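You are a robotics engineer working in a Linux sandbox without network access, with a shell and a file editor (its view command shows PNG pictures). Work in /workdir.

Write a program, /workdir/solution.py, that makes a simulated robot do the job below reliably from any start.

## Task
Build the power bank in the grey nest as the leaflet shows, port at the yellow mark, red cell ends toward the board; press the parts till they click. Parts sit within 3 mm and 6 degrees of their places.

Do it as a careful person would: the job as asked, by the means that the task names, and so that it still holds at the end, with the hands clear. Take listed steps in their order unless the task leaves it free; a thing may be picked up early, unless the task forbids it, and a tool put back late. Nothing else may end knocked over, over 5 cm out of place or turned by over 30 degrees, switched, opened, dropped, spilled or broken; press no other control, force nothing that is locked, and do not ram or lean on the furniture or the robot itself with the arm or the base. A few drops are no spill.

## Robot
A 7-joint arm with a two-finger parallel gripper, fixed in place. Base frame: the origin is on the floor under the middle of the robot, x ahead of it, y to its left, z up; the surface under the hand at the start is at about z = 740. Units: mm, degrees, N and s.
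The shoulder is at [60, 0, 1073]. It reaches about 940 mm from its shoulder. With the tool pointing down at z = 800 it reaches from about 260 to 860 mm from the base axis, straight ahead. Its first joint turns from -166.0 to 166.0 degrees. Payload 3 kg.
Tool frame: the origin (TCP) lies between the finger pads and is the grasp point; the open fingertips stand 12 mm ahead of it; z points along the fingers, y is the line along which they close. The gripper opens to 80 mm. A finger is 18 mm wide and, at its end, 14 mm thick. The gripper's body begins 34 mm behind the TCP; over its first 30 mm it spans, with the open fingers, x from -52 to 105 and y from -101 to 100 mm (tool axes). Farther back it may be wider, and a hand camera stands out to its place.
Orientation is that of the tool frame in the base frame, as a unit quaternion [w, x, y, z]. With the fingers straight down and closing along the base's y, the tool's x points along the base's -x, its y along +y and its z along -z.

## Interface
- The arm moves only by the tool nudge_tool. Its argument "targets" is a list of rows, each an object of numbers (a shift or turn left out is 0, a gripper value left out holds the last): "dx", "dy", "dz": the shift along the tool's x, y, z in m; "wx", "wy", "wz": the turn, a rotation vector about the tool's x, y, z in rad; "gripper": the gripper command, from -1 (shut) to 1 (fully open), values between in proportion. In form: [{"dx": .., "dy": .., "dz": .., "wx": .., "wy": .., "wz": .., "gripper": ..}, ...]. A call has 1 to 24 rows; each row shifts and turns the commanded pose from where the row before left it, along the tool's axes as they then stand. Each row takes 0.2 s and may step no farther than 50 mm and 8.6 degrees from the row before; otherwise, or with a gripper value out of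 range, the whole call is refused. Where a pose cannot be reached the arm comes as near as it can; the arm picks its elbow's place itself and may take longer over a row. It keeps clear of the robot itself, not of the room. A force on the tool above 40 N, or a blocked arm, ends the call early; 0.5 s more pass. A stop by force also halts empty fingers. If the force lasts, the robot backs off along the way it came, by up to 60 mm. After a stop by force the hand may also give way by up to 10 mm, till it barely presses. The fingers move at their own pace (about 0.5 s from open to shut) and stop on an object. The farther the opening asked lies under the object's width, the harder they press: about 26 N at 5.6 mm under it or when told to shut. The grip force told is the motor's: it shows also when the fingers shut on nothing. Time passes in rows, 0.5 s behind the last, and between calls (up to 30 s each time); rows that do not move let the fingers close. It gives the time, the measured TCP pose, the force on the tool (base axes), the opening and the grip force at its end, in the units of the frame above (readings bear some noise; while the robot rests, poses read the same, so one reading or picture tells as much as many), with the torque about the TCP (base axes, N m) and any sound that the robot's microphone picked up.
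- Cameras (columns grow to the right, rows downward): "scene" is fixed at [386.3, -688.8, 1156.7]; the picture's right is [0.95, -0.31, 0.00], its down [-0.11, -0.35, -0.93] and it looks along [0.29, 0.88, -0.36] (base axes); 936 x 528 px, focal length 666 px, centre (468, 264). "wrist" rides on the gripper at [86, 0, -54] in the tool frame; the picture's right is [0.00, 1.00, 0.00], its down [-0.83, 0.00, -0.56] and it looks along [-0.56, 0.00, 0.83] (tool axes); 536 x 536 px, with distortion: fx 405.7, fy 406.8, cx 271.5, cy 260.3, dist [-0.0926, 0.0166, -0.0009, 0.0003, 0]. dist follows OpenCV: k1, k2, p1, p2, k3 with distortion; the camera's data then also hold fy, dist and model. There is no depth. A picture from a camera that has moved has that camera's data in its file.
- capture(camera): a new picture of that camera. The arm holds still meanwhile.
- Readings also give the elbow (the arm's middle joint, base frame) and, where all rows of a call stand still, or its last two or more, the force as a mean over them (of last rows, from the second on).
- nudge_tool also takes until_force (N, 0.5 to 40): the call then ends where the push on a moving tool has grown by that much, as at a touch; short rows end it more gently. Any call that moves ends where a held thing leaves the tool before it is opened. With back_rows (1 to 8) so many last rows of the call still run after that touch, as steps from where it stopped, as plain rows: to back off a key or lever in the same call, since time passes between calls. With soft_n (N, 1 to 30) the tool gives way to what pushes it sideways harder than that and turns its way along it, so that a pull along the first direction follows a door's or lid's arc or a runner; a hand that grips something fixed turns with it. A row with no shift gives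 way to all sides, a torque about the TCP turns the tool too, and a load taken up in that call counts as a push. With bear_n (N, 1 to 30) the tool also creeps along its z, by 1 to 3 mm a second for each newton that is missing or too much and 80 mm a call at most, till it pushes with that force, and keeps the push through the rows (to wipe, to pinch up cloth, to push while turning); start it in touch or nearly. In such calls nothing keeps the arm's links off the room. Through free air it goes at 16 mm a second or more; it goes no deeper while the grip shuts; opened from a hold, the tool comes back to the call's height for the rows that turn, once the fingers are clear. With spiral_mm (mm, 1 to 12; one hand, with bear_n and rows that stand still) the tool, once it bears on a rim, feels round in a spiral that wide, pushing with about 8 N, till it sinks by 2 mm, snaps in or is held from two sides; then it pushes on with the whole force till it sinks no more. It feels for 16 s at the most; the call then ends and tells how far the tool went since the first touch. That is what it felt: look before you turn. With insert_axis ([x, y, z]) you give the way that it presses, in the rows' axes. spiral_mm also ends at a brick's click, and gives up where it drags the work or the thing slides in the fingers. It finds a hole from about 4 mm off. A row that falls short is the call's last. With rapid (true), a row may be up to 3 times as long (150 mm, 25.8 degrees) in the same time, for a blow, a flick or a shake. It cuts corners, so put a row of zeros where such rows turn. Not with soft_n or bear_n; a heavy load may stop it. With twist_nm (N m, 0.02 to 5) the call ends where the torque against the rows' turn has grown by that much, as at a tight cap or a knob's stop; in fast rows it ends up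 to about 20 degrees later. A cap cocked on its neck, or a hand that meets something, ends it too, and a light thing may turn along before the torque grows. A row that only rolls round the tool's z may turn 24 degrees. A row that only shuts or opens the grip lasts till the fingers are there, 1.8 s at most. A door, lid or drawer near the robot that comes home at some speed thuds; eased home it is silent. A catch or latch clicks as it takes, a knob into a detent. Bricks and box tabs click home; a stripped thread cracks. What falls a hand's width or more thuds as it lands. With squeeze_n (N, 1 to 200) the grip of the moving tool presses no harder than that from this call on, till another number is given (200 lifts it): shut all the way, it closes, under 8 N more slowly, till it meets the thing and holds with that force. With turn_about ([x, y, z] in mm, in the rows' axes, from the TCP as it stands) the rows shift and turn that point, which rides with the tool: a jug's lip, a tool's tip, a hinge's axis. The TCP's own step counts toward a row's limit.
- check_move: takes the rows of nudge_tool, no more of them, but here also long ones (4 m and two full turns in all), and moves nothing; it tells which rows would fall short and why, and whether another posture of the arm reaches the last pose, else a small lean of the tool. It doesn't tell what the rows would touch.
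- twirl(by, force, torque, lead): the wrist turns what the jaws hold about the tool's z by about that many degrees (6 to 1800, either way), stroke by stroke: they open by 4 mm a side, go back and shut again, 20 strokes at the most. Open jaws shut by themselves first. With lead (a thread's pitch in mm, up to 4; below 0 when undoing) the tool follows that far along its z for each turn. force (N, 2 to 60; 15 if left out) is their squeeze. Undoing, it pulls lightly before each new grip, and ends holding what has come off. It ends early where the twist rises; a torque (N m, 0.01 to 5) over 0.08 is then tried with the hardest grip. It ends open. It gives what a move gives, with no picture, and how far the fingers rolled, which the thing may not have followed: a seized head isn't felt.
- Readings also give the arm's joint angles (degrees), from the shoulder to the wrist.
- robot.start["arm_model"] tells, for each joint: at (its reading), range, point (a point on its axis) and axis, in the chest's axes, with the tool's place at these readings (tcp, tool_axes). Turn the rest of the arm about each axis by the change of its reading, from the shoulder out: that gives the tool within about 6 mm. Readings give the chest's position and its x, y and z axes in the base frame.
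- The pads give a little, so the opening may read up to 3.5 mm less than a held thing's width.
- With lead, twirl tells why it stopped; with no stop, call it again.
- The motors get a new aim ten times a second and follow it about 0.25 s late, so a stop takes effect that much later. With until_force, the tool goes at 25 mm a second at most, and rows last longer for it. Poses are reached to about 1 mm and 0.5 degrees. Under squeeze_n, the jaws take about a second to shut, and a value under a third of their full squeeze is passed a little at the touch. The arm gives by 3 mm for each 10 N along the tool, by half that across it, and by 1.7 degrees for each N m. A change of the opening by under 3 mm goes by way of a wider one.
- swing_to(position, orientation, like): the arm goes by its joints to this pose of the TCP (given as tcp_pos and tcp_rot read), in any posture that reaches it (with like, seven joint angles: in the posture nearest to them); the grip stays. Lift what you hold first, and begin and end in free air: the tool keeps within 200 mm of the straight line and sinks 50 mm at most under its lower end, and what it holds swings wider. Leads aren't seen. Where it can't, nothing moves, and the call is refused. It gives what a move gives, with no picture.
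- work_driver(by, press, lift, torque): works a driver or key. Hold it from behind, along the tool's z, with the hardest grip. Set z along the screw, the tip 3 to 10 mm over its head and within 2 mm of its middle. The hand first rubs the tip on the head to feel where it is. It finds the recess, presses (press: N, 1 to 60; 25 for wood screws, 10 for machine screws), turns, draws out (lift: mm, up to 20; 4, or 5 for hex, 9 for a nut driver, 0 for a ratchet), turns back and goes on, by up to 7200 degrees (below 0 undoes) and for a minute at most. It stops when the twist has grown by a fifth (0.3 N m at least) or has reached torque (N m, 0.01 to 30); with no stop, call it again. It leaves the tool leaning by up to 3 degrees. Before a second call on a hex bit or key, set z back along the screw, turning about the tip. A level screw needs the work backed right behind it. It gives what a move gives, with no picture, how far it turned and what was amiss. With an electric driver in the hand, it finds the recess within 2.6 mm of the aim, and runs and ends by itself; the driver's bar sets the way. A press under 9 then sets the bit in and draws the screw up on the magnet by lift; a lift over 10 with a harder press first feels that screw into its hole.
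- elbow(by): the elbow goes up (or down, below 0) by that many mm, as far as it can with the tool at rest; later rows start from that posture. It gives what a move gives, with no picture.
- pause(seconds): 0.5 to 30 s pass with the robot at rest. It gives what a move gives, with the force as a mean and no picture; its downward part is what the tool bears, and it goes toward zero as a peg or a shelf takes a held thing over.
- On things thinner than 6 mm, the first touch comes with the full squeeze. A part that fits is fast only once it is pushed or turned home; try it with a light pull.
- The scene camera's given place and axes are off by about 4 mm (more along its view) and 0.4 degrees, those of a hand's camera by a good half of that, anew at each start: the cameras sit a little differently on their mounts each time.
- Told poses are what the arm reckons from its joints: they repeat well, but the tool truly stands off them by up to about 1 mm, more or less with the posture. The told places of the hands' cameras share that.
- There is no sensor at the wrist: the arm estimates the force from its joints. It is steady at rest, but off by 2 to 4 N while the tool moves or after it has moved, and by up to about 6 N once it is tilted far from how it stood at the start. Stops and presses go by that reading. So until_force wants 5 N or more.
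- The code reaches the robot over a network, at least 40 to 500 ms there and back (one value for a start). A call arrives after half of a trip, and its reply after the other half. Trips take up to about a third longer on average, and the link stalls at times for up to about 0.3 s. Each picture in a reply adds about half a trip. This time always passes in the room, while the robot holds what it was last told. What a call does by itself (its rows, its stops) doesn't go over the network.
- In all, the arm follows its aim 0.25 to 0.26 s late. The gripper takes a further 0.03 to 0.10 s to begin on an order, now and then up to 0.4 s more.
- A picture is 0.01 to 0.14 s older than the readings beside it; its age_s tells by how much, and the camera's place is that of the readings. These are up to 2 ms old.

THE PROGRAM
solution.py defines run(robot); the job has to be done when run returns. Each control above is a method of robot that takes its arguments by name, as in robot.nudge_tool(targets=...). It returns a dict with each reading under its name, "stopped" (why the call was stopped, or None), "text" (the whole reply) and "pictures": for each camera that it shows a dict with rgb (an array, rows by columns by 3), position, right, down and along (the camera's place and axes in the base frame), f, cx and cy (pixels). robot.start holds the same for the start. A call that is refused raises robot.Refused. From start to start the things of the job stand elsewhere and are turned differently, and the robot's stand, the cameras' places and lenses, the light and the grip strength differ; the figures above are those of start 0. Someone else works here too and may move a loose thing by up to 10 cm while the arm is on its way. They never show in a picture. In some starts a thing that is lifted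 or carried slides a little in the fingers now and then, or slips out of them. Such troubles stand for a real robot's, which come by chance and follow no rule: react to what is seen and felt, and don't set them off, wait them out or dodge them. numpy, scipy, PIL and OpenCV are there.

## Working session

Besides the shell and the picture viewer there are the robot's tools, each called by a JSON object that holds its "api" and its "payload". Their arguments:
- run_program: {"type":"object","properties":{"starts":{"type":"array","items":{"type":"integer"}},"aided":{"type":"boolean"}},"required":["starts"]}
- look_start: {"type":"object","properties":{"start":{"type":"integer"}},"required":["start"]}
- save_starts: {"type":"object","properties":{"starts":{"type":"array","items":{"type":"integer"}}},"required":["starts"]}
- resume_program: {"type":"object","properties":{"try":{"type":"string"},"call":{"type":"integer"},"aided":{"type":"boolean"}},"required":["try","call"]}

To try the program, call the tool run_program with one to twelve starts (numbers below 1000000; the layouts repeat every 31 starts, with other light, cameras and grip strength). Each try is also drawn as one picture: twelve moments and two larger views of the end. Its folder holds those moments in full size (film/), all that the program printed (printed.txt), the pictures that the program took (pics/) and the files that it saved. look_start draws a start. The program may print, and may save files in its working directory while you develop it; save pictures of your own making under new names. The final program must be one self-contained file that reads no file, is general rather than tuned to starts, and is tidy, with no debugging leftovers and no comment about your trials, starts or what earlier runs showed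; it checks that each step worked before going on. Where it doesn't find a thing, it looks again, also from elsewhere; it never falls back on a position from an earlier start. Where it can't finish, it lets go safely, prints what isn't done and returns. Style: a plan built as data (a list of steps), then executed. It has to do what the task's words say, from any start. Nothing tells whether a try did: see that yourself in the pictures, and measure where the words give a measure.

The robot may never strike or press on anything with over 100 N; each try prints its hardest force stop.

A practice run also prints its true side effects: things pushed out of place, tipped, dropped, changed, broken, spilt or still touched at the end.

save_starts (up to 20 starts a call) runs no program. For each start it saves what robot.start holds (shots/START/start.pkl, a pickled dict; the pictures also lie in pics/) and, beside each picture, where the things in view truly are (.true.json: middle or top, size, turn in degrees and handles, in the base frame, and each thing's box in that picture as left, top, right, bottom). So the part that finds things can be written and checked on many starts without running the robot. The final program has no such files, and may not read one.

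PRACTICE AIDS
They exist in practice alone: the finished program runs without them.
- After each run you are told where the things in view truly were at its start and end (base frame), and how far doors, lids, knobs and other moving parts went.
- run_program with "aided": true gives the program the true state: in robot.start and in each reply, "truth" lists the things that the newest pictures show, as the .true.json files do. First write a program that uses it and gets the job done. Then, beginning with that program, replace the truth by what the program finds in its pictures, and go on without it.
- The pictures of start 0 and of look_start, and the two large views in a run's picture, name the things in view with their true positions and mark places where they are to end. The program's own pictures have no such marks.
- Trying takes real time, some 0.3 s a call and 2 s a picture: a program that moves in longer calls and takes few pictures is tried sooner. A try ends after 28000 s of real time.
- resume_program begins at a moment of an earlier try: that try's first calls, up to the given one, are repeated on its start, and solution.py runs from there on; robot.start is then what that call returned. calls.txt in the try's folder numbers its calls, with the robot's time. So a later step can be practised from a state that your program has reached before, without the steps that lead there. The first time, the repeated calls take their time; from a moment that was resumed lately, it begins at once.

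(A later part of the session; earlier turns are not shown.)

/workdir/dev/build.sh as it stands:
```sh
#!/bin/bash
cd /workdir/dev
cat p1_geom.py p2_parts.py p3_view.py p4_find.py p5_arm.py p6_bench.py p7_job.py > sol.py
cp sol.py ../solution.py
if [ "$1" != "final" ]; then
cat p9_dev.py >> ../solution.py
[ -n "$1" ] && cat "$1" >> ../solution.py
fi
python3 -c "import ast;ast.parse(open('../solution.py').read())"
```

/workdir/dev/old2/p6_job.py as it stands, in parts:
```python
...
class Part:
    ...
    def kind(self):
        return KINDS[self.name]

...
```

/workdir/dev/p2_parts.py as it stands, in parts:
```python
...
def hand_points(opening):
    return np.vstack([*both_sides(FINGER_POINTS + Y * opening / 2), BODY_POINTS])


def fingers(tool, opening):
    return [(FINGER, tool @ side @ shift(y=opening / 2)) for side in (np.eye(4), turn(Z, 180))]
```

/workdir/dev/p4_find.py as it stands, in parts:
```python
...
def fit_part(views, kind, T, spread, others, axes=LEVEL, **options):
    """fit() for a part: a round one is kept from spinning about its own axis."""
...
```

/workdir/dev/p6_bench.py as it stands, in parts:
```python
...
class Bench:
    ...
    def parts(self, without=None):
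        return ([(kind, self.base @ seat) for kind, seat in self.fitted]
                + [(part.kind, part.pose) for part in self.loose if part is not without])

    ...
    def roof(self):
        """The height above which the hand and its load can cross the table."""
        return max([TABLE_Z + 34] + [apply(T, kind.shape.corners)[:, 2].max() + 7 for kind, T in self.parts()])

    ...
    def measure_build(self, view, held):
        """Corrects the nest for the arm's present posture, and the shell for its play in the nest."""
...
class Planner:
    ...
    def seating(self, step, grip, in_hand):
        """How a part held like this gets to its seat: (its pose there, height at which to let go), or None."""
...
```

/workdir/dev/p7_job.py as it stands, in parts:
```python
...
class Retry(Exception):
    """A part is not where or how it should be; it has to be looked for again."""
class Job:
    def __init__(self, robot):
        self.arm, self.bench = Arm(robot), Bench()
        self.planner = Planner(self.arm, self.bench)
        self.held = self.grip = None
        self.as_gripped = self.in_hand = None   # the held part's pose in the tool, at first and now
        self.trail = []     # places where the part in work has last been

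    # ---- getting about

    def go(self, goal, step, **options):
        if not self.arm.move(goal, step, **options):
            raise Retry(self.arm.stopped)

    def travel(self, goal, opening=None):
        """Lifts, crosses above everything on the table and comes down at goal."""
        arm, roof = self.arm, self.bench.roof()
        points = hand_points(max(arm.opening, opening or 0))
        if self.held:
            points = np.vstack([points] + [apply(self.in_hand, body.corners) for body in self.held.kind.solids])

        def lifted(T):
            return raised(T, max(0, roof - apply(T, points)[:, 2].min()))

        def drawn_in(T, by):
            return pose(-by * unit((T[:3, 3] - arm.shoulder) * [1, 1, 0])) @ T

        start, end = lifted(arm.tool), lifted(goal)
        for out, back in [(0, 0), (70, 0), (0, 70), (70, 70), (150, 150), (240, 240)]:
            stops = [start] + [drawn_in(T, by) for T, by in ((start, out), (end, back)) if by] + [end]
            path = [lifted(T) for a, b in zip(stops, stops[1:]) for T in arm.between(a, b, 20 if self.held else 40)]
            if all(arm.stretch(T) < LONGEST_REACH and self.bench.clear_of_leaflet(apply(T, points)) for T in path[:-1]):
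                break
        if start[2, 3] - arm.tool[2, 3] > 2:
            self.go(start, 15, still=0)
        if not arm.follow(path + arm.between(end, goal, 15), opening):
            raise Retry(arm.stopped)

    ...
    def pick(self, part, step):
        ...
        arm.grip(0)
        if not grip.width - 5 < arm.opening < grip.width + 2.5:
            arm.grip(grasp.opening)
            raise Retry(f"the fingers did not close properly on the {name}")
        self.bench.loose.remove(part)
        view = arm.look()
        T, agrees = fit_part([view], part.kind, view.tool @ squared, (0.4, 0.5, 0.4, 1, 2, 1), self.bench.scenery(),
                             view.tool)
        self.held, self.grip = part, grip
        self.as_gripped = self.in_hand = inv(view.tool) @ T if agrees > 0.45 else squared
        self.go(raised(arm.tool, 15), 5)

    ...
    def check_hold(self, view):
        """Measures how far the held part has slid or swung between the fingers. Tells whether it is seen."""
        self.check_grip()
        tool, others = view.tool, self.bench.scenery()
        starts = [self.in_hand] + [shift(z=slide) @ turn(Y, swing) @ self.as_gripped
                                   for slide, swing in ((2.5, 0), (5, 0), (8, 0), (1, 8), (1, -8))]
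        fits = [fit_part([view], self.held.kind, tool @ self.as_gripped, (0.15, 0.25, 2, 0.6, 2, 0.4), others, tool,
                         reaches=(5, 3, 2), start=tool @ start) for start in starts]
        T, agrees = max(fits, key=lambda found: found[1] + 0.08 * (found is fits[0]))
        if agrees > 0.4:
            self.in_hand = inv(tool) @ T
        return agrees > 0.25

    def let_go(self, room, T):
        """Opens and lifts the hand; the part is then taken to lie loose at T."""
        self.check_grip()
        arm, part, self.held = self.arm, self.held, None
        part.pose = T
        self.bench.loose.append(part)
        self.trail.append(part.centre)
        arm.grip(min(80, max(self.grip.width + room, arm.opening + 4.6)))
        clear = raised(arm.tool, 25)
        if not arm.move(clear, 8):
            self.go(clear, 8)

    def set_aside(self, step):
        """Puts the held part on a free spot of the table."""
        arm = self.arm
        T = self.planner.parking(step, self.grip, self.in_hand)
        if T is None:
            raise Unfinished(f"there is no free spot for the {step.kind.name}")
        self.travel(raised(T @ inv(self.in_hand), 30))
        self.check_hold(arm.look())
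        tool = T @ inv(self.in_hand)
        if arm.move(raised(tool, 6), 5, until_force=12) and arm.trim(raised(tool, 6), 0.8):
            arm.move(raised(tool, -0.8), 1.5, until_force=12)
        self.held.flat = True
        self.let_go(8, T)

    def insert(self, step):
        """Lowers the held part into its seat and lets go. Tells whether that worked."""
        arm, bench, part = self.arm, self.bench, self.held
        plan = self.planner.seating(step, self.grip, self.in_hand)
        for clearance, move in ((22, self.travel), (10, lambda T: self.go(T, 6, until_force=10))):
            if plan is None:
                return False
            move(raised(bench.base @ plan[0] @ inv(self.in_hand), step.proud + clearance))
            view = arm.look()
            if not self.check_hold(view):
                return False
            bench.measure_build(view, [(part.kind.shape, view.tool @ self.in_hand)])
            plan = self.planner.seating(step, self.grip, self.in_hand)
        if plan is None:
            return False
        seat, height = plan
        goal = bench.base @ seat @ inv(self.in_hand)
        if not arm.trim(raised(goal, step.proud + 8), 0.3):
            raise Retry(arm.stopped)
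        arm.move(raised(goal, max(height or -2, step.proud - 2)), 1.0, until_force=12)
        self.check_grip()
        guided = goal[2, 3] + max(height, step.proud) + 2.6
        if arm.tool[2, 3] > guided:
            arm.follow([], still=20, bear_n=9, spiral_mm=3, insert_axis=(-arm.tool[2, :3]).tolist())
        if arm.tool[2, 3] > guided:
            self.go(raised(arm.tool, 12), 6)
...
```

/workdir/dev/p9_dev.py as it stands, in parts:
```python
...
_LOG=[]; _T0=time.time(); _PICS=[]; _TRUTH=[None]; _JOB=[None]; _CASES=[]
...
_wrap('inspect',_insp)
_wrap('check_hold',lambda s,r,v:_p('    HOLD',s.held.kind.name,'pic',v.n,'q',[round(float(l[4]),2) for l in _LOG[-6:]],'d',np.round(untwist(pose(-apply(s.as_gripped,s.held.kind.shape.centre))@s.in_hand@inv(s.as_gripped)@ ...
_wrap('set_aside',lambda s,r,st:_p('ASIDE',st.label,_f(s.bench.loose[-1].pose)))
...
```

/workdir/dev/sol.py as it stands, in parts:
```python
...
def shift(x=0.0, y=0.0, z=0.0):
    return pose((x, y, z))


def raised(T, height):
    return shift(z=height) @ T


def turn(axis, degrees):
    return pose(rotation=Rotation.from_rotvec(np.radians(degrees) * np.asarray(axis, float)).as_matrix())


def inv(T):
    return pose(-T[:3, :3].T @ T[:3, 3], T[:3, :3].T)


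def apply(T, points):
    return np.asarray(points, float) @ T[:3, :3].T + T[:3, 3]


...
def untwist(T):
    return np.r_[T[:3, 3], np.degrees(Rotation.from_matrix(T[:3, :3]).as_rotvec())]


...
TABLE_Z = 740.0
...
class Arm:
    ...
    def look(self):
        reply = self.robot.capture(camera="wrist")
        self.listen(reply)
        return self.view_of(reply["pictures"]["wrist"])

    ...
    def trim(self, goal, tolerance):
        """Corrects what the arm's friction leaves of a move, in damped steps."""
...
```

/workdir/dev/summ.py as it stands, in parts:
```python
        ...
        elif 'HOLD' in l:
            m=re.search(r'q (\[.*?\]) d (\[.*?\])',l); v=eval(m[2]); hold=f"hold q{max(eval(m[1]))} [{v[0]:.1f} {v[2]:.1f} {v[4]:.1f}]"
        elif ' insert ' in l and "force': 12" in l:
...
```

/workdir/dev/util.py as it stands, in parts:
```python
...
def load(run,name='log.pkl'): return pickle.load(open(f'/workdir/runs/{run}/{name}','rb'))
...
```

View /workdir/dev/a.png

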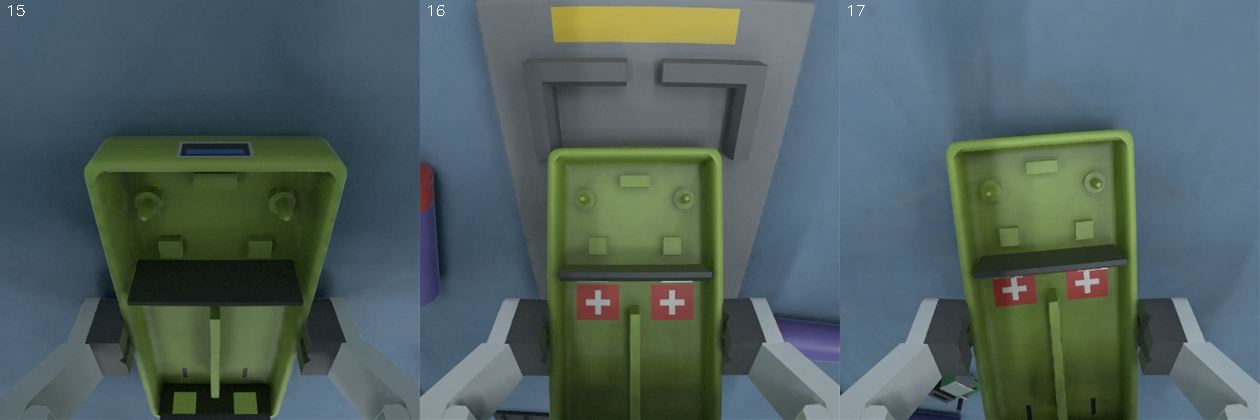

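```bash
cd /workdir/dev; python3 summ.py 021 | cut -c1-230 | grep "start\|<\|ASIDE"; grep -A14 -h "^>>.*left the tool" ../runs/021_start*/log.txt | grep "INSPECT\|>>\|locate" | cut -c1-260; grep -h -A25 "^>> push.*left" ../runs/021_start3/log.txt | grep "PICKED\|INSPECT" | cut -c1-300
```

```text
021_start3
  first c < the cell is no longer where it was> hold q0.75 [0.1 -0.2 -0.0] ins [0.3 -0.5 2.3] F4 seat q0.83 [0.3 -0.5 0.5] snap P z785.9 F20
  push bu < stopped in row 9: the held thing left t> hold q0.79 [0.1 -0.2 -0.7] ins [0.7 0.0 -0.0] F-1 seat q0.95 [0.7 1.2 -0.3] snap P z795.3 F24
021_start5
  lower s < the lower shell is no longer where it w> hold q0.93 [0.0 0.0 -0.0] ins [0.5 -0.2 2.5] F6 seat q0.89 [0.5 -0.2 0.8] P z775.1 F17
021_start8
  second  < stopped in row 10: the held thing left > hold q0.73 [0.1 1.5 0.0] ins [0.3 0.2 1.5] F4 seat q0.75 [0.1 0.1 -0.1] snap P z785.5 F21
  circuit < stopped in row 11: the held thing left > hold q0.47 [0.3 -0.3 0.4] ins [-0.1 0.1 -0.1] F-1 seat q0.45 [-0.2 -0.2 -0.1] P z777.6 F15
021_start10
021_start11
  lower s < stopped in row 3: the force on the tool> ASIDE hold q0.92 [0.0 0.0 0.0] ins [0.1 0.2 2.2] F5 seat q0.94 [0.1 0.5 0.1] P z775.9 F15
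  first c ASIDE hold q0.68 [-0.1 -0.1 -0.0] ins [-0.1 0.1 1.8] F4 seat q0.77 [-0.2 -0.9 0.1] snap P z786.0 F20
  circuit ASIDE hold q0.47 [0.1 -0.0 -0.0] ins [-0.0 -0.2 0.1] F1 seat q0.74 [0.2 -0.1 0.3] P z778.6 F18
  upper s ASIDE < stopped in row 13: the held thing left > hold q0.71 [-0.1 0.1 -0.0] ins [-0.3 0.0 1.8] F4 seat q0.84 [-0.2 0.4 -0.7] snap P z790.8 F25
021_start12
  first c ASIDE hold q0.85 [-0.0 -0.1 0.0] ins [0.1 -0.2 1.4] F2 seat q0.76 [0.2 -0.0 0.3] snap P z785.7 F20
  second  < stopped in row 10: the held thing left > hold q0.73 [0.1 -0.1 -0.0] ins [0.4 0.2 1.2] F4 seat q0.79 [0.5 0.3 0.2] snap P z785.7 F21
>> upper shell: stopped in row 13: the held thing left the tool; the commanded pose is now the measured one
    locate lower shell pics [87, 88] mid [734.0, 11.0, 754.0] n 24 flat True q 0.50 merit 1795 [733.0, 10.6, 753.2] [733.05, 10.68, 744.36] yaw -176.30 tilt 0.4
    locate lower shell pics [87, 88] mid [734.0, 11.0, 754.0] n 239 flat False q 0.50 merit 1796 [733.0, 10.6, 753.2] [733.05, 10.73, 744.34] yaw -176.29 tilt 0.8
    locate upper shell pics [87, 88] mid [734.0, 11.0, 754.0] n 24 flat True q 0.98 merit 4390 [733.1, 10.7, 751.7] [733.07, 10.7, 740.54] yaw 3.71 tilt 0.0
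    locate upper shell pics [87, 88] mid [734.0, 11.0, 754.0] n 241 flat False q 0.98 merit 4395 [733.1, 10.7, 751.8] [733.06, 10.7, 740.55] yaw 3.72 tilt 0.1
INSPECT upper shell [736.  10. 750.] ([733.1, 10.7, 751.7], '[733.07, 10.7, 740.54] yaw 3.71 tilt 0.0', True) truth [('upper s', [732.0, 10.0, 749.0], 4.0, 0)]
>> second cell: stopped in row 10: the held thing left the tool; the commanded pose is now the measured one
    locate cell pics [40, 41] mid [647.0, 485.0, 750.0] n 24 flat True q 0.95 merit 546 [641.2, 475.9, 751.1] [641.13, 475.83, 751.1] yaw -124.88 tilt 0.2
    locate cell pics [40, 41] mid [647.0, 485.0, 750.0] n 84 flat False q 0.97 merit 555 [641.2, 475.9, 751.2] [641.09, 475.8, 751.23] yaw -124.86 tilt 2.4
INSPECT cell [649. 485. 750.] ([641.2, 475.9, 751.1], '[641.13, 475.83, 751.1] yaw -124.88 tilt 0.2', True) truth [('battery', [642.0, 476.0, 751.0], -125.0, 26)]
>> push button: stopped in row 9: the held thing left the tool; the commanded pose is now the measured one
    locate button pics [75, 76] mid [567.0, 115.0, 745.0] n 50 flat True q 0.90 merit 87 [566.2, 113.9, 746.1] [563.19, 119.51, 744.04] yaw -60.01 tilt 71.9
    locate button pics [75, 76] mid [567.0, 115.0, 745.0] n 45 flat False q 0.93 merit 89 [566.2, 113.9, 746.1] [563.22, 119.51, 743.97] yaw -87.64 tilt 71.4
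INSPECT button [565. 114. 750.] ([566.2, 113.9, 746.1], '[563.19, 119.51, 744.04] yaw -60.01 tilt 71.9', True) truth [('push bu', [565.0, 115.0, 746.0], -149.0, 72)]
>> second cell: stopped in row 10: the held thing left the tool; the commanded pose is now the measured one
    locate cell pics [35, 36] mid [747.0, 231.0, 756.0] n 24 flat True q 0.93 merit 490 [741.7, 235.2, 751.4] [741.56, 235.23, 751.39] yaw 165.09 tilt 0.1
    locate cell pics [35, 36] mid [747.0, 231.0, 756.0] n 84 flat False q 0.96 merit 503 [741.6, 235.1, 751.5] [741.51, 235.17, 751.54] yaw 165.12 tilt 3.4
INSPECT cell [750. 235. 750.] ([741.7, 235.2, 751.4], '[741.56, 235.23, 751.39] yaw 165.09 tilt 0.1', True) truth [('battery', [741.0, 236.0, 751.0], 165.0, 60)]
>> circuit board: stopped in row 11: the held thing left the tool; the commanded pose is now the measured one
    locate board pics [51, 52] mid [568.0, 83.0, 742.0] n 24 flat True q 0.85 merit 427 [569.8, 83.7, 746.9] [569.68, 83.67, 740.8] yaw 39.95 tilt 0.1
    locate board pics [51, 52] mid [568.0, 83.0, 742.0] n 396 flat False q 0.86 merit 427 [569.8, 83.7, 746.9] [569.68, 83.68, 740.8] yaw 39.97 tilt 0.3
INSPECT board [564.  82. 750.] ([569.8, 83.7, 746.9], '[569.68, 83.67, 740.8] yaw 39.95 tilt 0.1', True) truth [('circuit', [570.0, 84.0, 746.0], 40.0, 0)]
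INSPECT button [565. 114. 750.] ([566.2, 113.9, 746.1], '[563.19, 119.51, 744.04] yaw -60.01 tilt 71.9', True) truth [('push bu', [565.0, 115.0, 746.0], -149.0, 72)]
PICKED button lean [45.8 25.1] turn -72 stretch 533 grip 13 (0, 0, 11) 1.8
```

```bash
cd /workdir/dev; cat > ed.py <<'E'
def sub(f,old,new,n=1):
    s=open(f).read(); assert old in s,(f,old[:60]); open(f,'w').write(s.replace(old,new,n))
def between(f,a,b,new):
    s=open(f).read(); i=s.index(a); j=s.index(b,i); open(f,'w').write(s[:i]+new+s[j:])
E
python3 - <<'E'
from ed import *
f='p7_job.py'
between(f,'    def travel(self','        def drawn_in','''    def load(self, opening):
        """Points of the hand and of what it holds, which may slide down and swing between the pads."""
        points = [hand_points(opening)]
        if self.held:
            corners = np.vstack([body.corners for body in self.held.kind.solids])
            points += [apply(shift(z=5) @ swung(self.in_hand, share * self.swing), corners)
                       for share in (-1, -0.5, 0, 0.5, 1)]
        return np.vstack(points)

    def travel(self, goal, opening=None):
        """Lifts and crosses above everything on the table. An empty hand then comes down at goal."""
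        arm, roof = self.arm, self.bench.roof()
        points = self.load(max(arm.opening, opening or 0))

        def lifted(T):
            return raised(T, max(0, roof - apply(T, points)[:, 2].min()))

''')
sub(f,"path + arm.between(end, goal, 15), opening)","path if self.held else path + arm.between(end, goal, 15), opening)")
sub(f,"at first and now\n","at first and now\n        self.seen_gripped = 0.0                 # share of its edges seen at first\n        self.swing = 0.0                        # by how much it may have swung unseen\n")
sub(f,"        self.held, self.grip = part, grip\n","        self.held, self.grip, self.seen_gripped, self.swing = part, grip, agrees, 22\n")
between(f,'        starts = [self.in_hand]','    def let_go','''        kind = self.held.kind
        fits = [fit_part([view], kind, tool @ self.as_gripped, (0.15, 0.25, 2, 0.6, 2, 0.4), others, tool,
                         reaches=(5, 3, 2), start=tool @ shift(z=slide) @ self.in_hand) for slide in (0, 2.5, 5)]
        T, agrees = max(fits, key=lambda found: found[1] + 0.08 * (found is fits[0]))
        if agrees < 0.7 * self.seen_gripped:
            fits = [fit_part([view], kind, tool @ shift(z=slide) @ swung(self.in_hand, angle), (2, 0.5, 3, 1, 6, 1),
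                             others, tool, reaches=(12, 8, 5, 3, 2)) for angle in range(-49, 50, 7) for slide in (0, 4)]
            wide = max(fits, key=lambda found: found[1])
            if wide[1] > max(agrees + 0.12, 0.45):
                T, agrees = wide
                self.as_gripped = inv(tool) @ T
        if agrees > 0.4:
            self.in_hand = inv(tool) @ T
        self.swing = 22 if agrees > 0.25 else 90
        return agrees > 0.25

''')
sub(f,'''        self.travel(raised(T @ inv(self.in_hand), 30))
        self.check_hold(arm.look())
        tool = T @ inv(self.in_hand)
''','''        self.travel(T @ inv(self.in_hand))
        before = self.in_hand
        self.check_hold(arm.look())
        if np.abs(untwist(inv(before) @ self.in_hand)[3:]).max() > 10:
            raise Retry(f"the {step.kind.name} has swung in the hand")
        tool = T @ inv(self.in_hand)
''')
between(f,'        plan = self.planner.seating(step, self.grip, self.in_hand)\n        for clearance','        if not arm.trim(raised(goal, step.proud + 8)','''        for clearance in (18, 10, None):
            plan = self.planner.seating(step, self.grip, self.in_hand)
            if plan is None:
                return False
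            seat, height = plan
            goal = bench.base @ seat @ inv(self.in_hand)
            if clearance:
                above = raised(goal, step.proud + clearance)
                if clearance > 10 or np.abs(untwist(inv(goal) @ arm.tool)[3:]).max() > 5:
                    self.travel(above)
                if clearance == 10:
                    self.go(above, 6, until_force=10)
                view = arm.look()
                if not self.check_hold(view):
                    return False
                bench.measure_build(view, [(part.kind.shape, view.tool @ self.in_hand)])
''')
sub('p6_bench.py','''max([TABLE_Z + 34] + [apply(T, kind.shape.corners)[:, 2].max() + 7 for kind, T in self.parts()])''','''max([TABLE_Z + 29] + [apply(T, kind.shape.corners)[:, 2].max() + 4 for kind, T in self.parts()])''')
sub('p2_parts.py','''def fingers(tool''','''def swung(in_hand, degrees):
    """A held part's pose in the tool after a swing about the line between the pads."""
    return shift(z=7) @ turn(Y, degrees) @ shift(z=-7) @ in_hand


def fingers(tool''')
sub('p9_dev.py',"[round(float(l[4]),2) for l in _LOG[-6:]]","sorted([round(float(l[4]),2) for l in _LOG[-33:] if l[0]==v.n and l[1]=='check_hold'])[::-1][:3],'n',len([1 for l in _LOG[-33:] if l[0]==v.n and l[1]=='check_hold']),'ref',round(s.seen_gripped,2)")
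sub('summ.py',r"r'q (\[.*?\]) d (\[.*?\])',l); v=eval(m[2]); hold",r"r'q (\[.*?\]) .* d (\[.*?\])',l); v=eval(m[2]); hold")
E
./build.sh
```

```text
(no output)
```

{"api": "run_program", "payload": {"starts": [11,13,14,15,17,19,20,21], "aided": true}}

```text
start 11: the program ran to its end; ended at 559 s after 294 calls; force stops 0; side effects: none; picture: runs/022_start11/film.png
truly, at the start (base frame, mm): lower shell middle [532.0, 426.0, 749.0], turned 38.0 degrees; circuit board middle [549.0, 209.0, 746.0], turned -138.0 degrees; battery cell middle [583.0, 309.0, 750.0], turned -17.0 degrees; battery cell middle [779.0, 194.0, 750.0], turned -107.0 degrees; display module middle [505.0, -30.0, 747.0], turned -96.0 degrees; upper shell middle [734.0, 22.0, 749.0], turned 45.0 degrees; push button middle [824.0, -23.0, 747.0], turned 101.0 degrees
truly, at the end (base frame, mm): lower shell middle [679.0, 190.0, 759.0], turned -90.0 degrees; display module middle [679.0, 157.0, 766.0], turned -90.0 degrees; upper shell middle [679.0, 190.0, 770.0], turned -90.0 degrees; push button middle [663.0, 158.0, 776.0], turned 163.0 degrees; small parts holder middle [640.0, -110.0, 744.0], turned -90.0 degrees; cell rest middle [755.0, 410.0, 743.0], turned -90.0 degrees; power bank leaflet middle [935.0, 244.0, 873.0], turned -95.0 degrees
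push button: stopped in row 14: the held thing left the tool; the commanded pose is now the measured one

start 13: the program ran to its end; ended at 783 s after 424 calls; force stops 0; side effects: none; picture: runs/022_start13/film.png
truly, at the start (base frame, mm): lower shell middle [561.0, 116.0, 749.0], turned -160.0 degrees; circuit board middle [788.0, -84.0, 746.0], turned 24.0 degrees; battery cell middle [816.0, 228.0, 750.0], turned 133.0 degrees; battery cell middle [674.0, 124.0, 750.0], turned -104.0 degrees; display module middle [547.0, -33.0, 747.0], turned 146.0 degrees; upper shell middle [589.0, -156.0, 749.0], turned 90.0 degrees; push button middle [479.0, -26.0, 747.0], turned -41.0 degrees
truly, at the end (base frame, mm): lower shell middle [680.0, -61.0, 759.0], turned -90.0 degrees; display module middle [680.0, -93.0, 766.0], turned 89.0 degrees; upper shell middle [680.0, -61.0, 769.0], turned -90.0 degrees; push button middle [664.0, -92.0, 776.0], turned -10.0 degrees; small parts holder middle [640.0, -360.0, 744.0], turned -90.0 degrees; cell rest middle [755.0, 160.0, 743.0], turned -90.0 degrees; power bank leaflet middle [946.0, -148.0, 873.0], turned -95.0 degrees
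lower shell into the nest: the lower shell is no longer where it was
first cell: the cell is no longer where it was
first cell: the cell is no longer where it was
first cell: the cell is no longer where it was
first cell: the cell is no longer where it was
first cell: the cell is no longer where it was
first cell: the cell is no longer where it was
first cell: the cell is no longer where it was
first cell: the cell is no longer where it was
first cell: the cell is no longer where it was
first cell: the cell is no longer where it was
display module: stopped in row 16: the held thing left the tool; the commanded pose is now the measured one

start 14: the program ran to its end; ended at 478 s after 239 calls; force stops 0; side effects: none; picture: runs/022_start14/film.png
truly, at the start (base frame, mm): lower shell middle [800.0, 187.0, 749.0], turned -88.0 degrees; circuit board middle [568.0, -64.0, 746.0], turned -23.0 degrees; battery cell middle [553.0, 326.0, 750.0], turned -22.0 degrees; battery cell middle [814.0, 298.0, 750.0], turned 13.0 degrees; display module middle [620.0, -57.0, 747.0], turned 93.0 degrees; upper shell middle [804.0, -120.0, 749.0], turned 77.0 degrees; push button middle [568.0, -117.0, 747.0], turned -66.0 degrees
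truly, at the end (base frame, mm): lower shell middle [680.0, 139.0, 759.0], turned -90.0 degrees; display module middle [680.0, 107.0, 766.0], turned 90.0 degrees; upper shell middle [680.0, 139.0, 769.0], turned -90.0 degrees; push button middle [664.0, 108.0, 776.0], turned -7.0 degrees; small parts holder middle [640.0, -160.0, 744.0], turned -90.0 degrees; cell rest middle [755.0, 360.0, 743.0], turned -90.0 degrees; power bank leaflet middle [978.0, 139.0, 873.0], turned -90.0 degrees
second cell: the cell is no longer where it was

start 15: the program ran to its end; ended at 492 s after 270 calls; force stops 0; side effects: none; picture: runs/022_start15/film.png
truly, at the start (base frame, mm): lower shell middle [532.0, 143.0, 749.0], turned -148.0 degrees; circuit board middle [607.0, -65.0, 746.0], turned 44.0 degrees; battery cell middle [762.0, 220.0, 750.0], turned 108.0 degrees; battery cell middle [725.0, 302.0, 750.0], turned 171.0 degrees; display module middle [888.0, -110.0, 747.0], turned 115.0 degrees; upper shell middle [758.0, -86.0, 749.0], turned -139.0 degrees; push button middle [666.0, -17.0, 747.0], turned 131.0 degrees; small parts holder middle [640.0, -160.0, 744.0], turned -90.0 degrees
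truly, at the end (base frame, mm): lower shell middle [680.0, 139.0, 759.0], turned -90.0 degrees; display module middle [680.0, 106.0, 766.0], turned 91.0 degrees; upper shell middle [680.0, 139.0, 769.0], turned -90.0 degrees; push button middle [664.0, 108.0, 776.0], turned -130.0 degrees; small parts holder middle [640.0, -160.0, 744.0], turned -90.0 degrees; cell rest middle [755.0, 360.0, 743.0], turned -90.0 degrees; power bank leaflet middle [975.0, 169.0, 873.0], turned -88.0 degrees
lower shell into the nest: the lower shell is no longer where it was

start 17: the program ran to its end; ended at 551 s after 249 calls; force stops 0; side effects: none; picture: runs/022_start17/film.png
truly, at the start (base frame, mm): lower shell middle [630.0, 333.0, 749.0], turned 128.0 degrees; circuit board middle [661.0, -24.0, 746.0], turned 166.0 degrees; battery cell middle [816.0, 248.0, 750.0], turned -24.0 degrees; battery cell middle [716.0, 479.0, 750.0], turned 146.0 degrees; display module middle [787.0, 86.0, 747.0], turned -7.0 degrees; upper shell middle [843.0, -162.0, 749.0], turned 94.0 degrees; push button middle [739.0, 24.0, 747.0], turned 149.0 degrees; small parts holder middle [640.0, -160.0, 744.0], turned -90.0 degrees
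truly, at the end (base frame, mm): lower shell middle [680.0, 139.0, 759.0], turned -90.0 degrees; display module middle [680.0, 106.0, 766.0], turned 90.0 degrees; upper shell middle [680.0, 139.0, 769.0], turned -90.0 degrees; push button middle [664.0, 108.0, 776.0], turned -167.0 degrees; small parts holder middle [640.0, -160.0, 744.0], turned -90.0 degrees; cell rest middle [755.0, 360.0, 743.0], turned -90.0 degrees; power bank leaflet middle [967.0, 155.0, 873.0], turned -90.0 degrees
first cell: the cell is no longer where it was

start 19: the program ran to its end; ended at 524 s after 291 calls; force stops 0; side effects: none; picture: runs/022_start19/film.png
truly, at the start (base frame, mm): lower shell middle [594.0, 331.0, 749.0], turned 6.0 degrees; circuit board middle [560.0, 118.0, 746.0], turned 111.0 degrees; battery cell middle [704.0, 434.0, 750.0], turned -54.0 degrees; battery cell middle [818.0, 377.0, 750.0], turned -23.0 degrees; display module middle [585.0, 170.0, 747.0], turned -39.0 degrees; upper shell middle [788.0, -42.0, 749.0], turned 98.0 degrees; push button middle [489.0, -9.0, 747.0], turned -98.0 degrees; small parts holder middle [690.0, -60.0, 744.0], turned -90.0 degrees
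truly, at the end (base frame, mm): lower shell middle [730.0, 240.0, 759.0], turned -90.0 degrees; display module middle [731.0, 207.0, 766.0], turned -90.0 degrees; upper shell middle [730.0, 240.0, 769.0], turned -90.0 degrees; push button middle [714.0, 208.0, 776.0], turned -33.0 degrees; small parts holder middle [690.0, -60.0, 744.0], turned -90.0 degrees; cell rest middle [805.0, 460.0, 743.0], turned -90.0 degrees; power bank leaflet middle [1022.0, 190.0, 873.0], turned -89.0 degrees
display module: stopped in row 10: the held thing left the tool; the commanded pose is now the measured one
upper shell: stopped in row 15: the held thing left the tool; the commanded pose is now the measured one

start 20: the program ran to its end; ended at 484 s after 254 calls; force stops 0; side effects: none; picture: runs/022_start20/film.png
truly, at the start (base frame, mm): lower shell middle [530.0, 73.0, 749.0], turned 4.0 degrees; circuit board middle [577.0, -21.0, 746.0], turned 68.0 degrees; battery cell middle [685.0, 406.0, 750.0], turned 17.0 degrees; battery cell middle [878.0, 258.0, 751.0], turned 100.0 degrees; display module middle [588.0, -82.0, 747.0], turned -128.0 degrees; upper shell middle [667.0, -124.0, 749.0], turned -104.0 degrees; push button middle [812.0, 38.0, 747.0], turned -98.0 degrees; cell rest middle [741.0, 220.0, 743.0], turned -79.0 degrees
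truly, at the end (base frame, mm): lower shell middle [680.0, 39.0, 759.0], turned -90.0 degrees; display module middle [681.0, 7.0, 766.0], turned -91.0 degrees; upper shell middle [680.0, 39.0, 769.0], turned -90.0 degrees; push button middle [664.0, 8.0, 777.0], turned -54.0 degrees; cell rest middle [741.0, 220.0, 743.0], turned -79.0 degrees; small parts holder middle [640.0, -260.0, 744.0], turned -90.0 degrees; power bank leaflet middle [965.0, -39.0, 873.0], turned -85.0 degrees

start 21: the program ran to its end; ended at 653 s after 282 calls; force stops 0; side effects: none; picture: runs/022_start21/film.png
truly, at the start (base frame, mm): lower shell middle [489.0, 211.0, 749.0], turned -157.0 degrees; circuit board middle [605.0, -25.0, 746.0], turned 128.0 degrees; battery cell middle [760.0, 427.0, 750.0], turned -101.0 degrees; battery cell middle [832.0, 389.0, 750.0], turned 155.0 degrees; display module middle [558.0, 56.0, 747.0], turned -86.0 degrees; upper shell middle [765.0, -60.0, 749.0], turned 28.0 degrees; push button middle [810.0, -252.0, 747.0], turned -64.0 degrees
truly, at the end (base frame, mm): lower shell middle [730.0, 90.0, 759.0], turned -90.0 degrees; display module middle [730.0, 57.0, 766.0], turned -89.0 degrees; upper shell middle [730.0, 90.0, 769.0], turned -90.0 degrees; push button middle [714.0, 58.0, 776.0], turned -4.0 degrees; small parts holder middle [690.0, -210.0, 744.0], turned -90.0 degrees; cell rest middle [805.0, 310.0, 743.0], turned -90.0 degrees; power bank leaflet middle [1012.0, 87.0, 873.0], turned -91.0 degrees
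first cell: the cell is no longer where it was
display module: the display is no longer where it was
```

```bash
cd /workdir/dev; awk '/DONE lower/{f=1} /DONE first/{f=0} f' ../runs/022_start13/log.txt | grep  "INSPECT\|>>\|PICKED\|fit measure " | cut -c1-230 | head -30; echo; grep -B6 -A12 "^>> display" ../runs/022_start21/log.txt | grep "INSPECT\|>>\|PICKED\|fit measure \|locate" | cut -c1-250; echo;  grep -A25 "^>> display" ../runs/022_start13/log.txt ../runs/022_start19/log.txt -h | grep "INSPECT\|>>\|PICKED\|locate" | cut -c1-250
```

```text
INSPECT cell [675. 126. 750.] ([674.1, 126.1, 751.1], '[674.05, 125.94, 751.13] yaw -103.89 tilt 0.2', True) truth [('battery', [674.0, 124.0, 750.0], -104.0, 0)]
    fit measure cell pic 25 q 0.78 d [-0.33, -0.44, 0.43, -0.16, 0.01, 0.04] -> [673.72, 125.5, 751.56] yaw -103.85 tilt 0.1
    fit measure cell pic 26 q 0.62 d [0.18, -0.31, 0.0, -0.16, 0.02, 0.09] -> [674.23, 125.63, 751.13] yaw -103.79 tilt 0.0
    fit measure cell pic 26 q 0.68 d [-0.24, 0.25, 0.31, -0.05, 0.0, -0.1] -> [673.98, 125.88, 751.44] yaw -103.89 tilt 0.0
    fit measure cell pic 27 q 0.50 d [0.05, -0.14, 0.15, -0.29, 0.08, -0.04] -> [674.1, 125.8, 751.28] yaw -103.92 tilt 0.1
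    fit measure cell pic 27 q 0.43 d [-0.01, 0.04, 0.02, -0.01, 0.01, -0.02] -> [674.09, 125.84, 751.3] yaw -103.95 tilt 0.1
>> first cell: the cell is no longer where it was
INSPECT cell [676. 133. 750.] ([674.2, 125.8, 751.2], '[674.17, 125.71, 751.2] yaw -103.90 tilt 0.1', True) truth [('battery', [674.0, 124.0, 750.0], -104.0, 0)]
    fit measure cell pic 31 q 0.83 d [-0.3, -0.04, 0.12, -0.1, -0.02, -0.11] -> [673.87, 125.66, 751.32] yaw -104.01 tilt 0.0
    fit measure cell pic 32 q 0.75 d [-0.19, -0.02, 0.11, -0.12, 0.01, -0.02] -> [673.98, 125.69, 751.31] yaw -103.92 tilt 0.0
    fit measure cell pic 32 q 0.69 d [0.08, 0.01, -0.01, -0.02, 0.0, -0.0] -> [674.06, 125.7, 751.29] yaw -103.92 tilt 0.0
    fit measure cell pic 33 q 0.63 d [-0.2, 0.01, 0.16, -0.2, -0.04, -0.06] -> [673.97, 125.71, 751.36] yaw -103.96 tilt 0.1
    fit measure cell pic 33 q 0.40 d [0.01, 0.02, 0.07, 0.08, -0.0, 0.09] -> [673.98, 125.74, 751.43] yaw -103.87 tilt 0.0
>> first cell: the cell is no longer where it was
INSPECT cell [676. 133. 750.] ([674.4, 125.9, 750.7], '[674.33, 125.81, 750.68] yaw -103.83 tilt 0.3', True) truth [('battery', [674.0, 124.0, 750.0], -104.0, 0)]
    fit measure cell pic 37 q 0.79 d [-0.64, 0.17, 0.68, -0.21, 0.02, 0.03] -> [673.7, 125.99, 751.36] yaw -103.80 tilt 0.1
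    fit measure cell pic 38 q 0.74 d [-0.66, 0.08, 0.68, -0.26, -0.02, 0.03] -> [673.67, 125.9, 751.36] yaw -103.81 tilt 0.1
    fit measure cell pic 38 q 0.70 d [0.01, -0.05, -0.04, -0.04, -0.01, -0.02] -> [673.68, 125.85, 751.32] yaw -103.83 tilt 0.1
    fit measure cell pic 39 q 0.58 d [-0.76, 0.06, 0.77, -0.39, 0.01, -0.08] -> [673.58, 125.88, 751.46] yaw -103.91 tilt 0.1
    fit measure cell pic 39 q 0.37 d [0.22, -0.18, -0.06, 0.08, -0.02, -0.09] -> [673.79, 125.7, 751.4] yaw -104.00 tilt 0.0
>> first cell: the cell is no longer where it was
INSPECT cell [676. 133. 750.] ([674.3, 126.0, 750.9], '[674.27, 125.91, 750.94] yaw -103.85 tilt 0.3', True) truth [('battery', [674.0, 124.0, 750.0], -104.0, 0)]
    fit measure cell pic 43 q 0.76 d [-0.49, -0.3, 0.63, -0.12, 0.02, -0.02] -> [673.78, 125.61, 751.57] yaw -103.87 tilt 0.1
    fit measure cell pic 44 q 0.70 d [-0.12, -0.2, 0.28, -0.0, -0.03, 0.18] -> [674.15, 125.72, 751.22] yaw -103.67 tilt 0.3
    fit measure cell pic 44 q 0.69 d [-0.04, 0.11, 0.07, -0.14, 0.02, -0.11] -> [674.11, 125.82, 751.28] yaw -103.77 tilt 0.1
    fit measure cell pic 45 q 0.60 d [-0.37, -0.22, 0.51, -0.21, 0.02, 0.01] -> [673.9, 125.7, 751.45] yaw -103.84 tilt 0.0
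    fit measure cell pic 45 q 0.43 d [-0.04, -0.01, 0.02, -0.08, 0.02, -0.04] -> [673.86, 125.69, 751.47] yaw -103.87 tilt 0.0
>> first cell: the cell is no longer where it was
INSPECT cell [677. 133. 750.] ([674.1, 125.9, 751.2], '[674.06, 125.79, 751.16] yaw -103.94 tilt 0.1', True) truth [('battery', [674.0, 124.0, 750.0], -104.0, 0)]
    fit measure cell pic 49 q 0.75 d [-0.07, -0.07, 0.29, -0.04, -0.01, 0.12] -> [674.0, 125.72, 751.45] yaw -103.82 tilt 0.1

    locate display pics [57, 58] mid [559.0, 55.0, 752.0] n 120 flat True q 0.57 merit 58 [558.8, 55.0, 747.4] [558.84, 55.01, 740.43] yaw 94.25 tilt 0.1
    locate display pics [57, 58] mid [559.0, 55.0, 752.0] n 373 flat False q 0.57 merit 59 [558.8, 55.0, 747.4] [558.74, 54.89, 740.44] yaw -85.70 tilt 0.7
INSPECT display [559.  55. 748.] ([558.8, 55.0, 747.4], '[558.84, 55.01, 740.43] yaw 94.25 tilt 0.1', True) truth [('display', [558.0, 56.0, 747.0], -86.0, 0)]
    fit measure display pic 59 q 0.01 d [0.0, 0.0, 0.0, 0.0, 0.0, 0.0] -> [558.84, 55.01, 740.43] yaw 94.25 tilt 0.1
>> display module: the display is no longer where it was
    locate display pics [61, 62] mid [523.0, -33.0, 749.0] n 120 flat True q 0.54 merit 44 [523.3, -34.7, 746.7] [525.43, -38.83, 741.48] yaw 117.58 tilt 41.7
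    locate display pics [61, 62] mid [523.0, -33.0, 749.0] n 373 flat False q 0.52 merit 42 [523.4, -34.4, 745.9] [525.25, -38.27, 740.37] yaw -59.23 tilt 37.6
INSPECT display [523. -33. 750.] ([523.3, -34.7, 746.7], '[525.43, -38.83, 741.48] yaw 117.58 tilt 41.7', True) truth [('display', [522.0, -34.0, 746.0], -62.0, 40)]
    fit measure display pic 63 q 0.64 d [-0.75, -0.21, -0.46, 0.01, -0.05, 0.88] -> [524.75, -39.01, 741.02] yaw 118.42 tilt 41.8

>> display module: stopped in row 16: the held thing left the tool; the commanded pose is now the measured one
    locate display pics [117, 118] mid [563.0, -73.0, 751.0] n 120 flat True q 0.67 merit 56 [564.3, -75.1, 748.6] [568.18, -78.78, 744.04] yaw -133.42 tilt 49.5
    locate display pics [117, 118] mid [563.0, -73.0, 751.0] n 373 flat False q 0.70 merit 60 [564.4, -75.0, 748.3] [568.27, -78.5, 743.59] yaw -132.91 tilt 47.9
INSPECT display [563. -73. 750.] ([564.3, -75.1, 748.6], '[568.18, -78.78, 744.04] yaw -133.42 tilt 49.5', True) truth [('display', [564.0, -77.0, 748.0], 47.0, 47)]
PICKED display lean [-32.3 -35.1] turn 145 stretch 362 grip 16 (0, 0, 11) 2
>> display module: stopped in row 10: the held thing left the tool; the commanded pose is now the measured one
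    locate display pics [58, 59] mid [647.0, 185.0, 752.0] n 120 flat True q 0.86 merit 91 [647.2, 185.5, 747.2] [647.17, 185.51, 740.16] yaw 118.89 tilt 0.1
    locate display pics [58, 59] mid [647.0, 185.0, 752.0] n 373 flat False q 0.88 merit 92 [647.2, 185.5, 747.1] [647.18, 185.41, 740.15] yaw -61.06 tilt 0.6
INSPECT display [648. 186. 750.] ([647.2, 185.5, 747.2], '[647.17, 185.51, 740.16] yaw 118.89 tilt 0.1', True) truth [('display', [647.0, 185.0, 747.0], -61.0, 0)]
PICKED display lean [0.1 0.2] turn 101 stretch 536 grip 20 (0, 0, 11) 2
```

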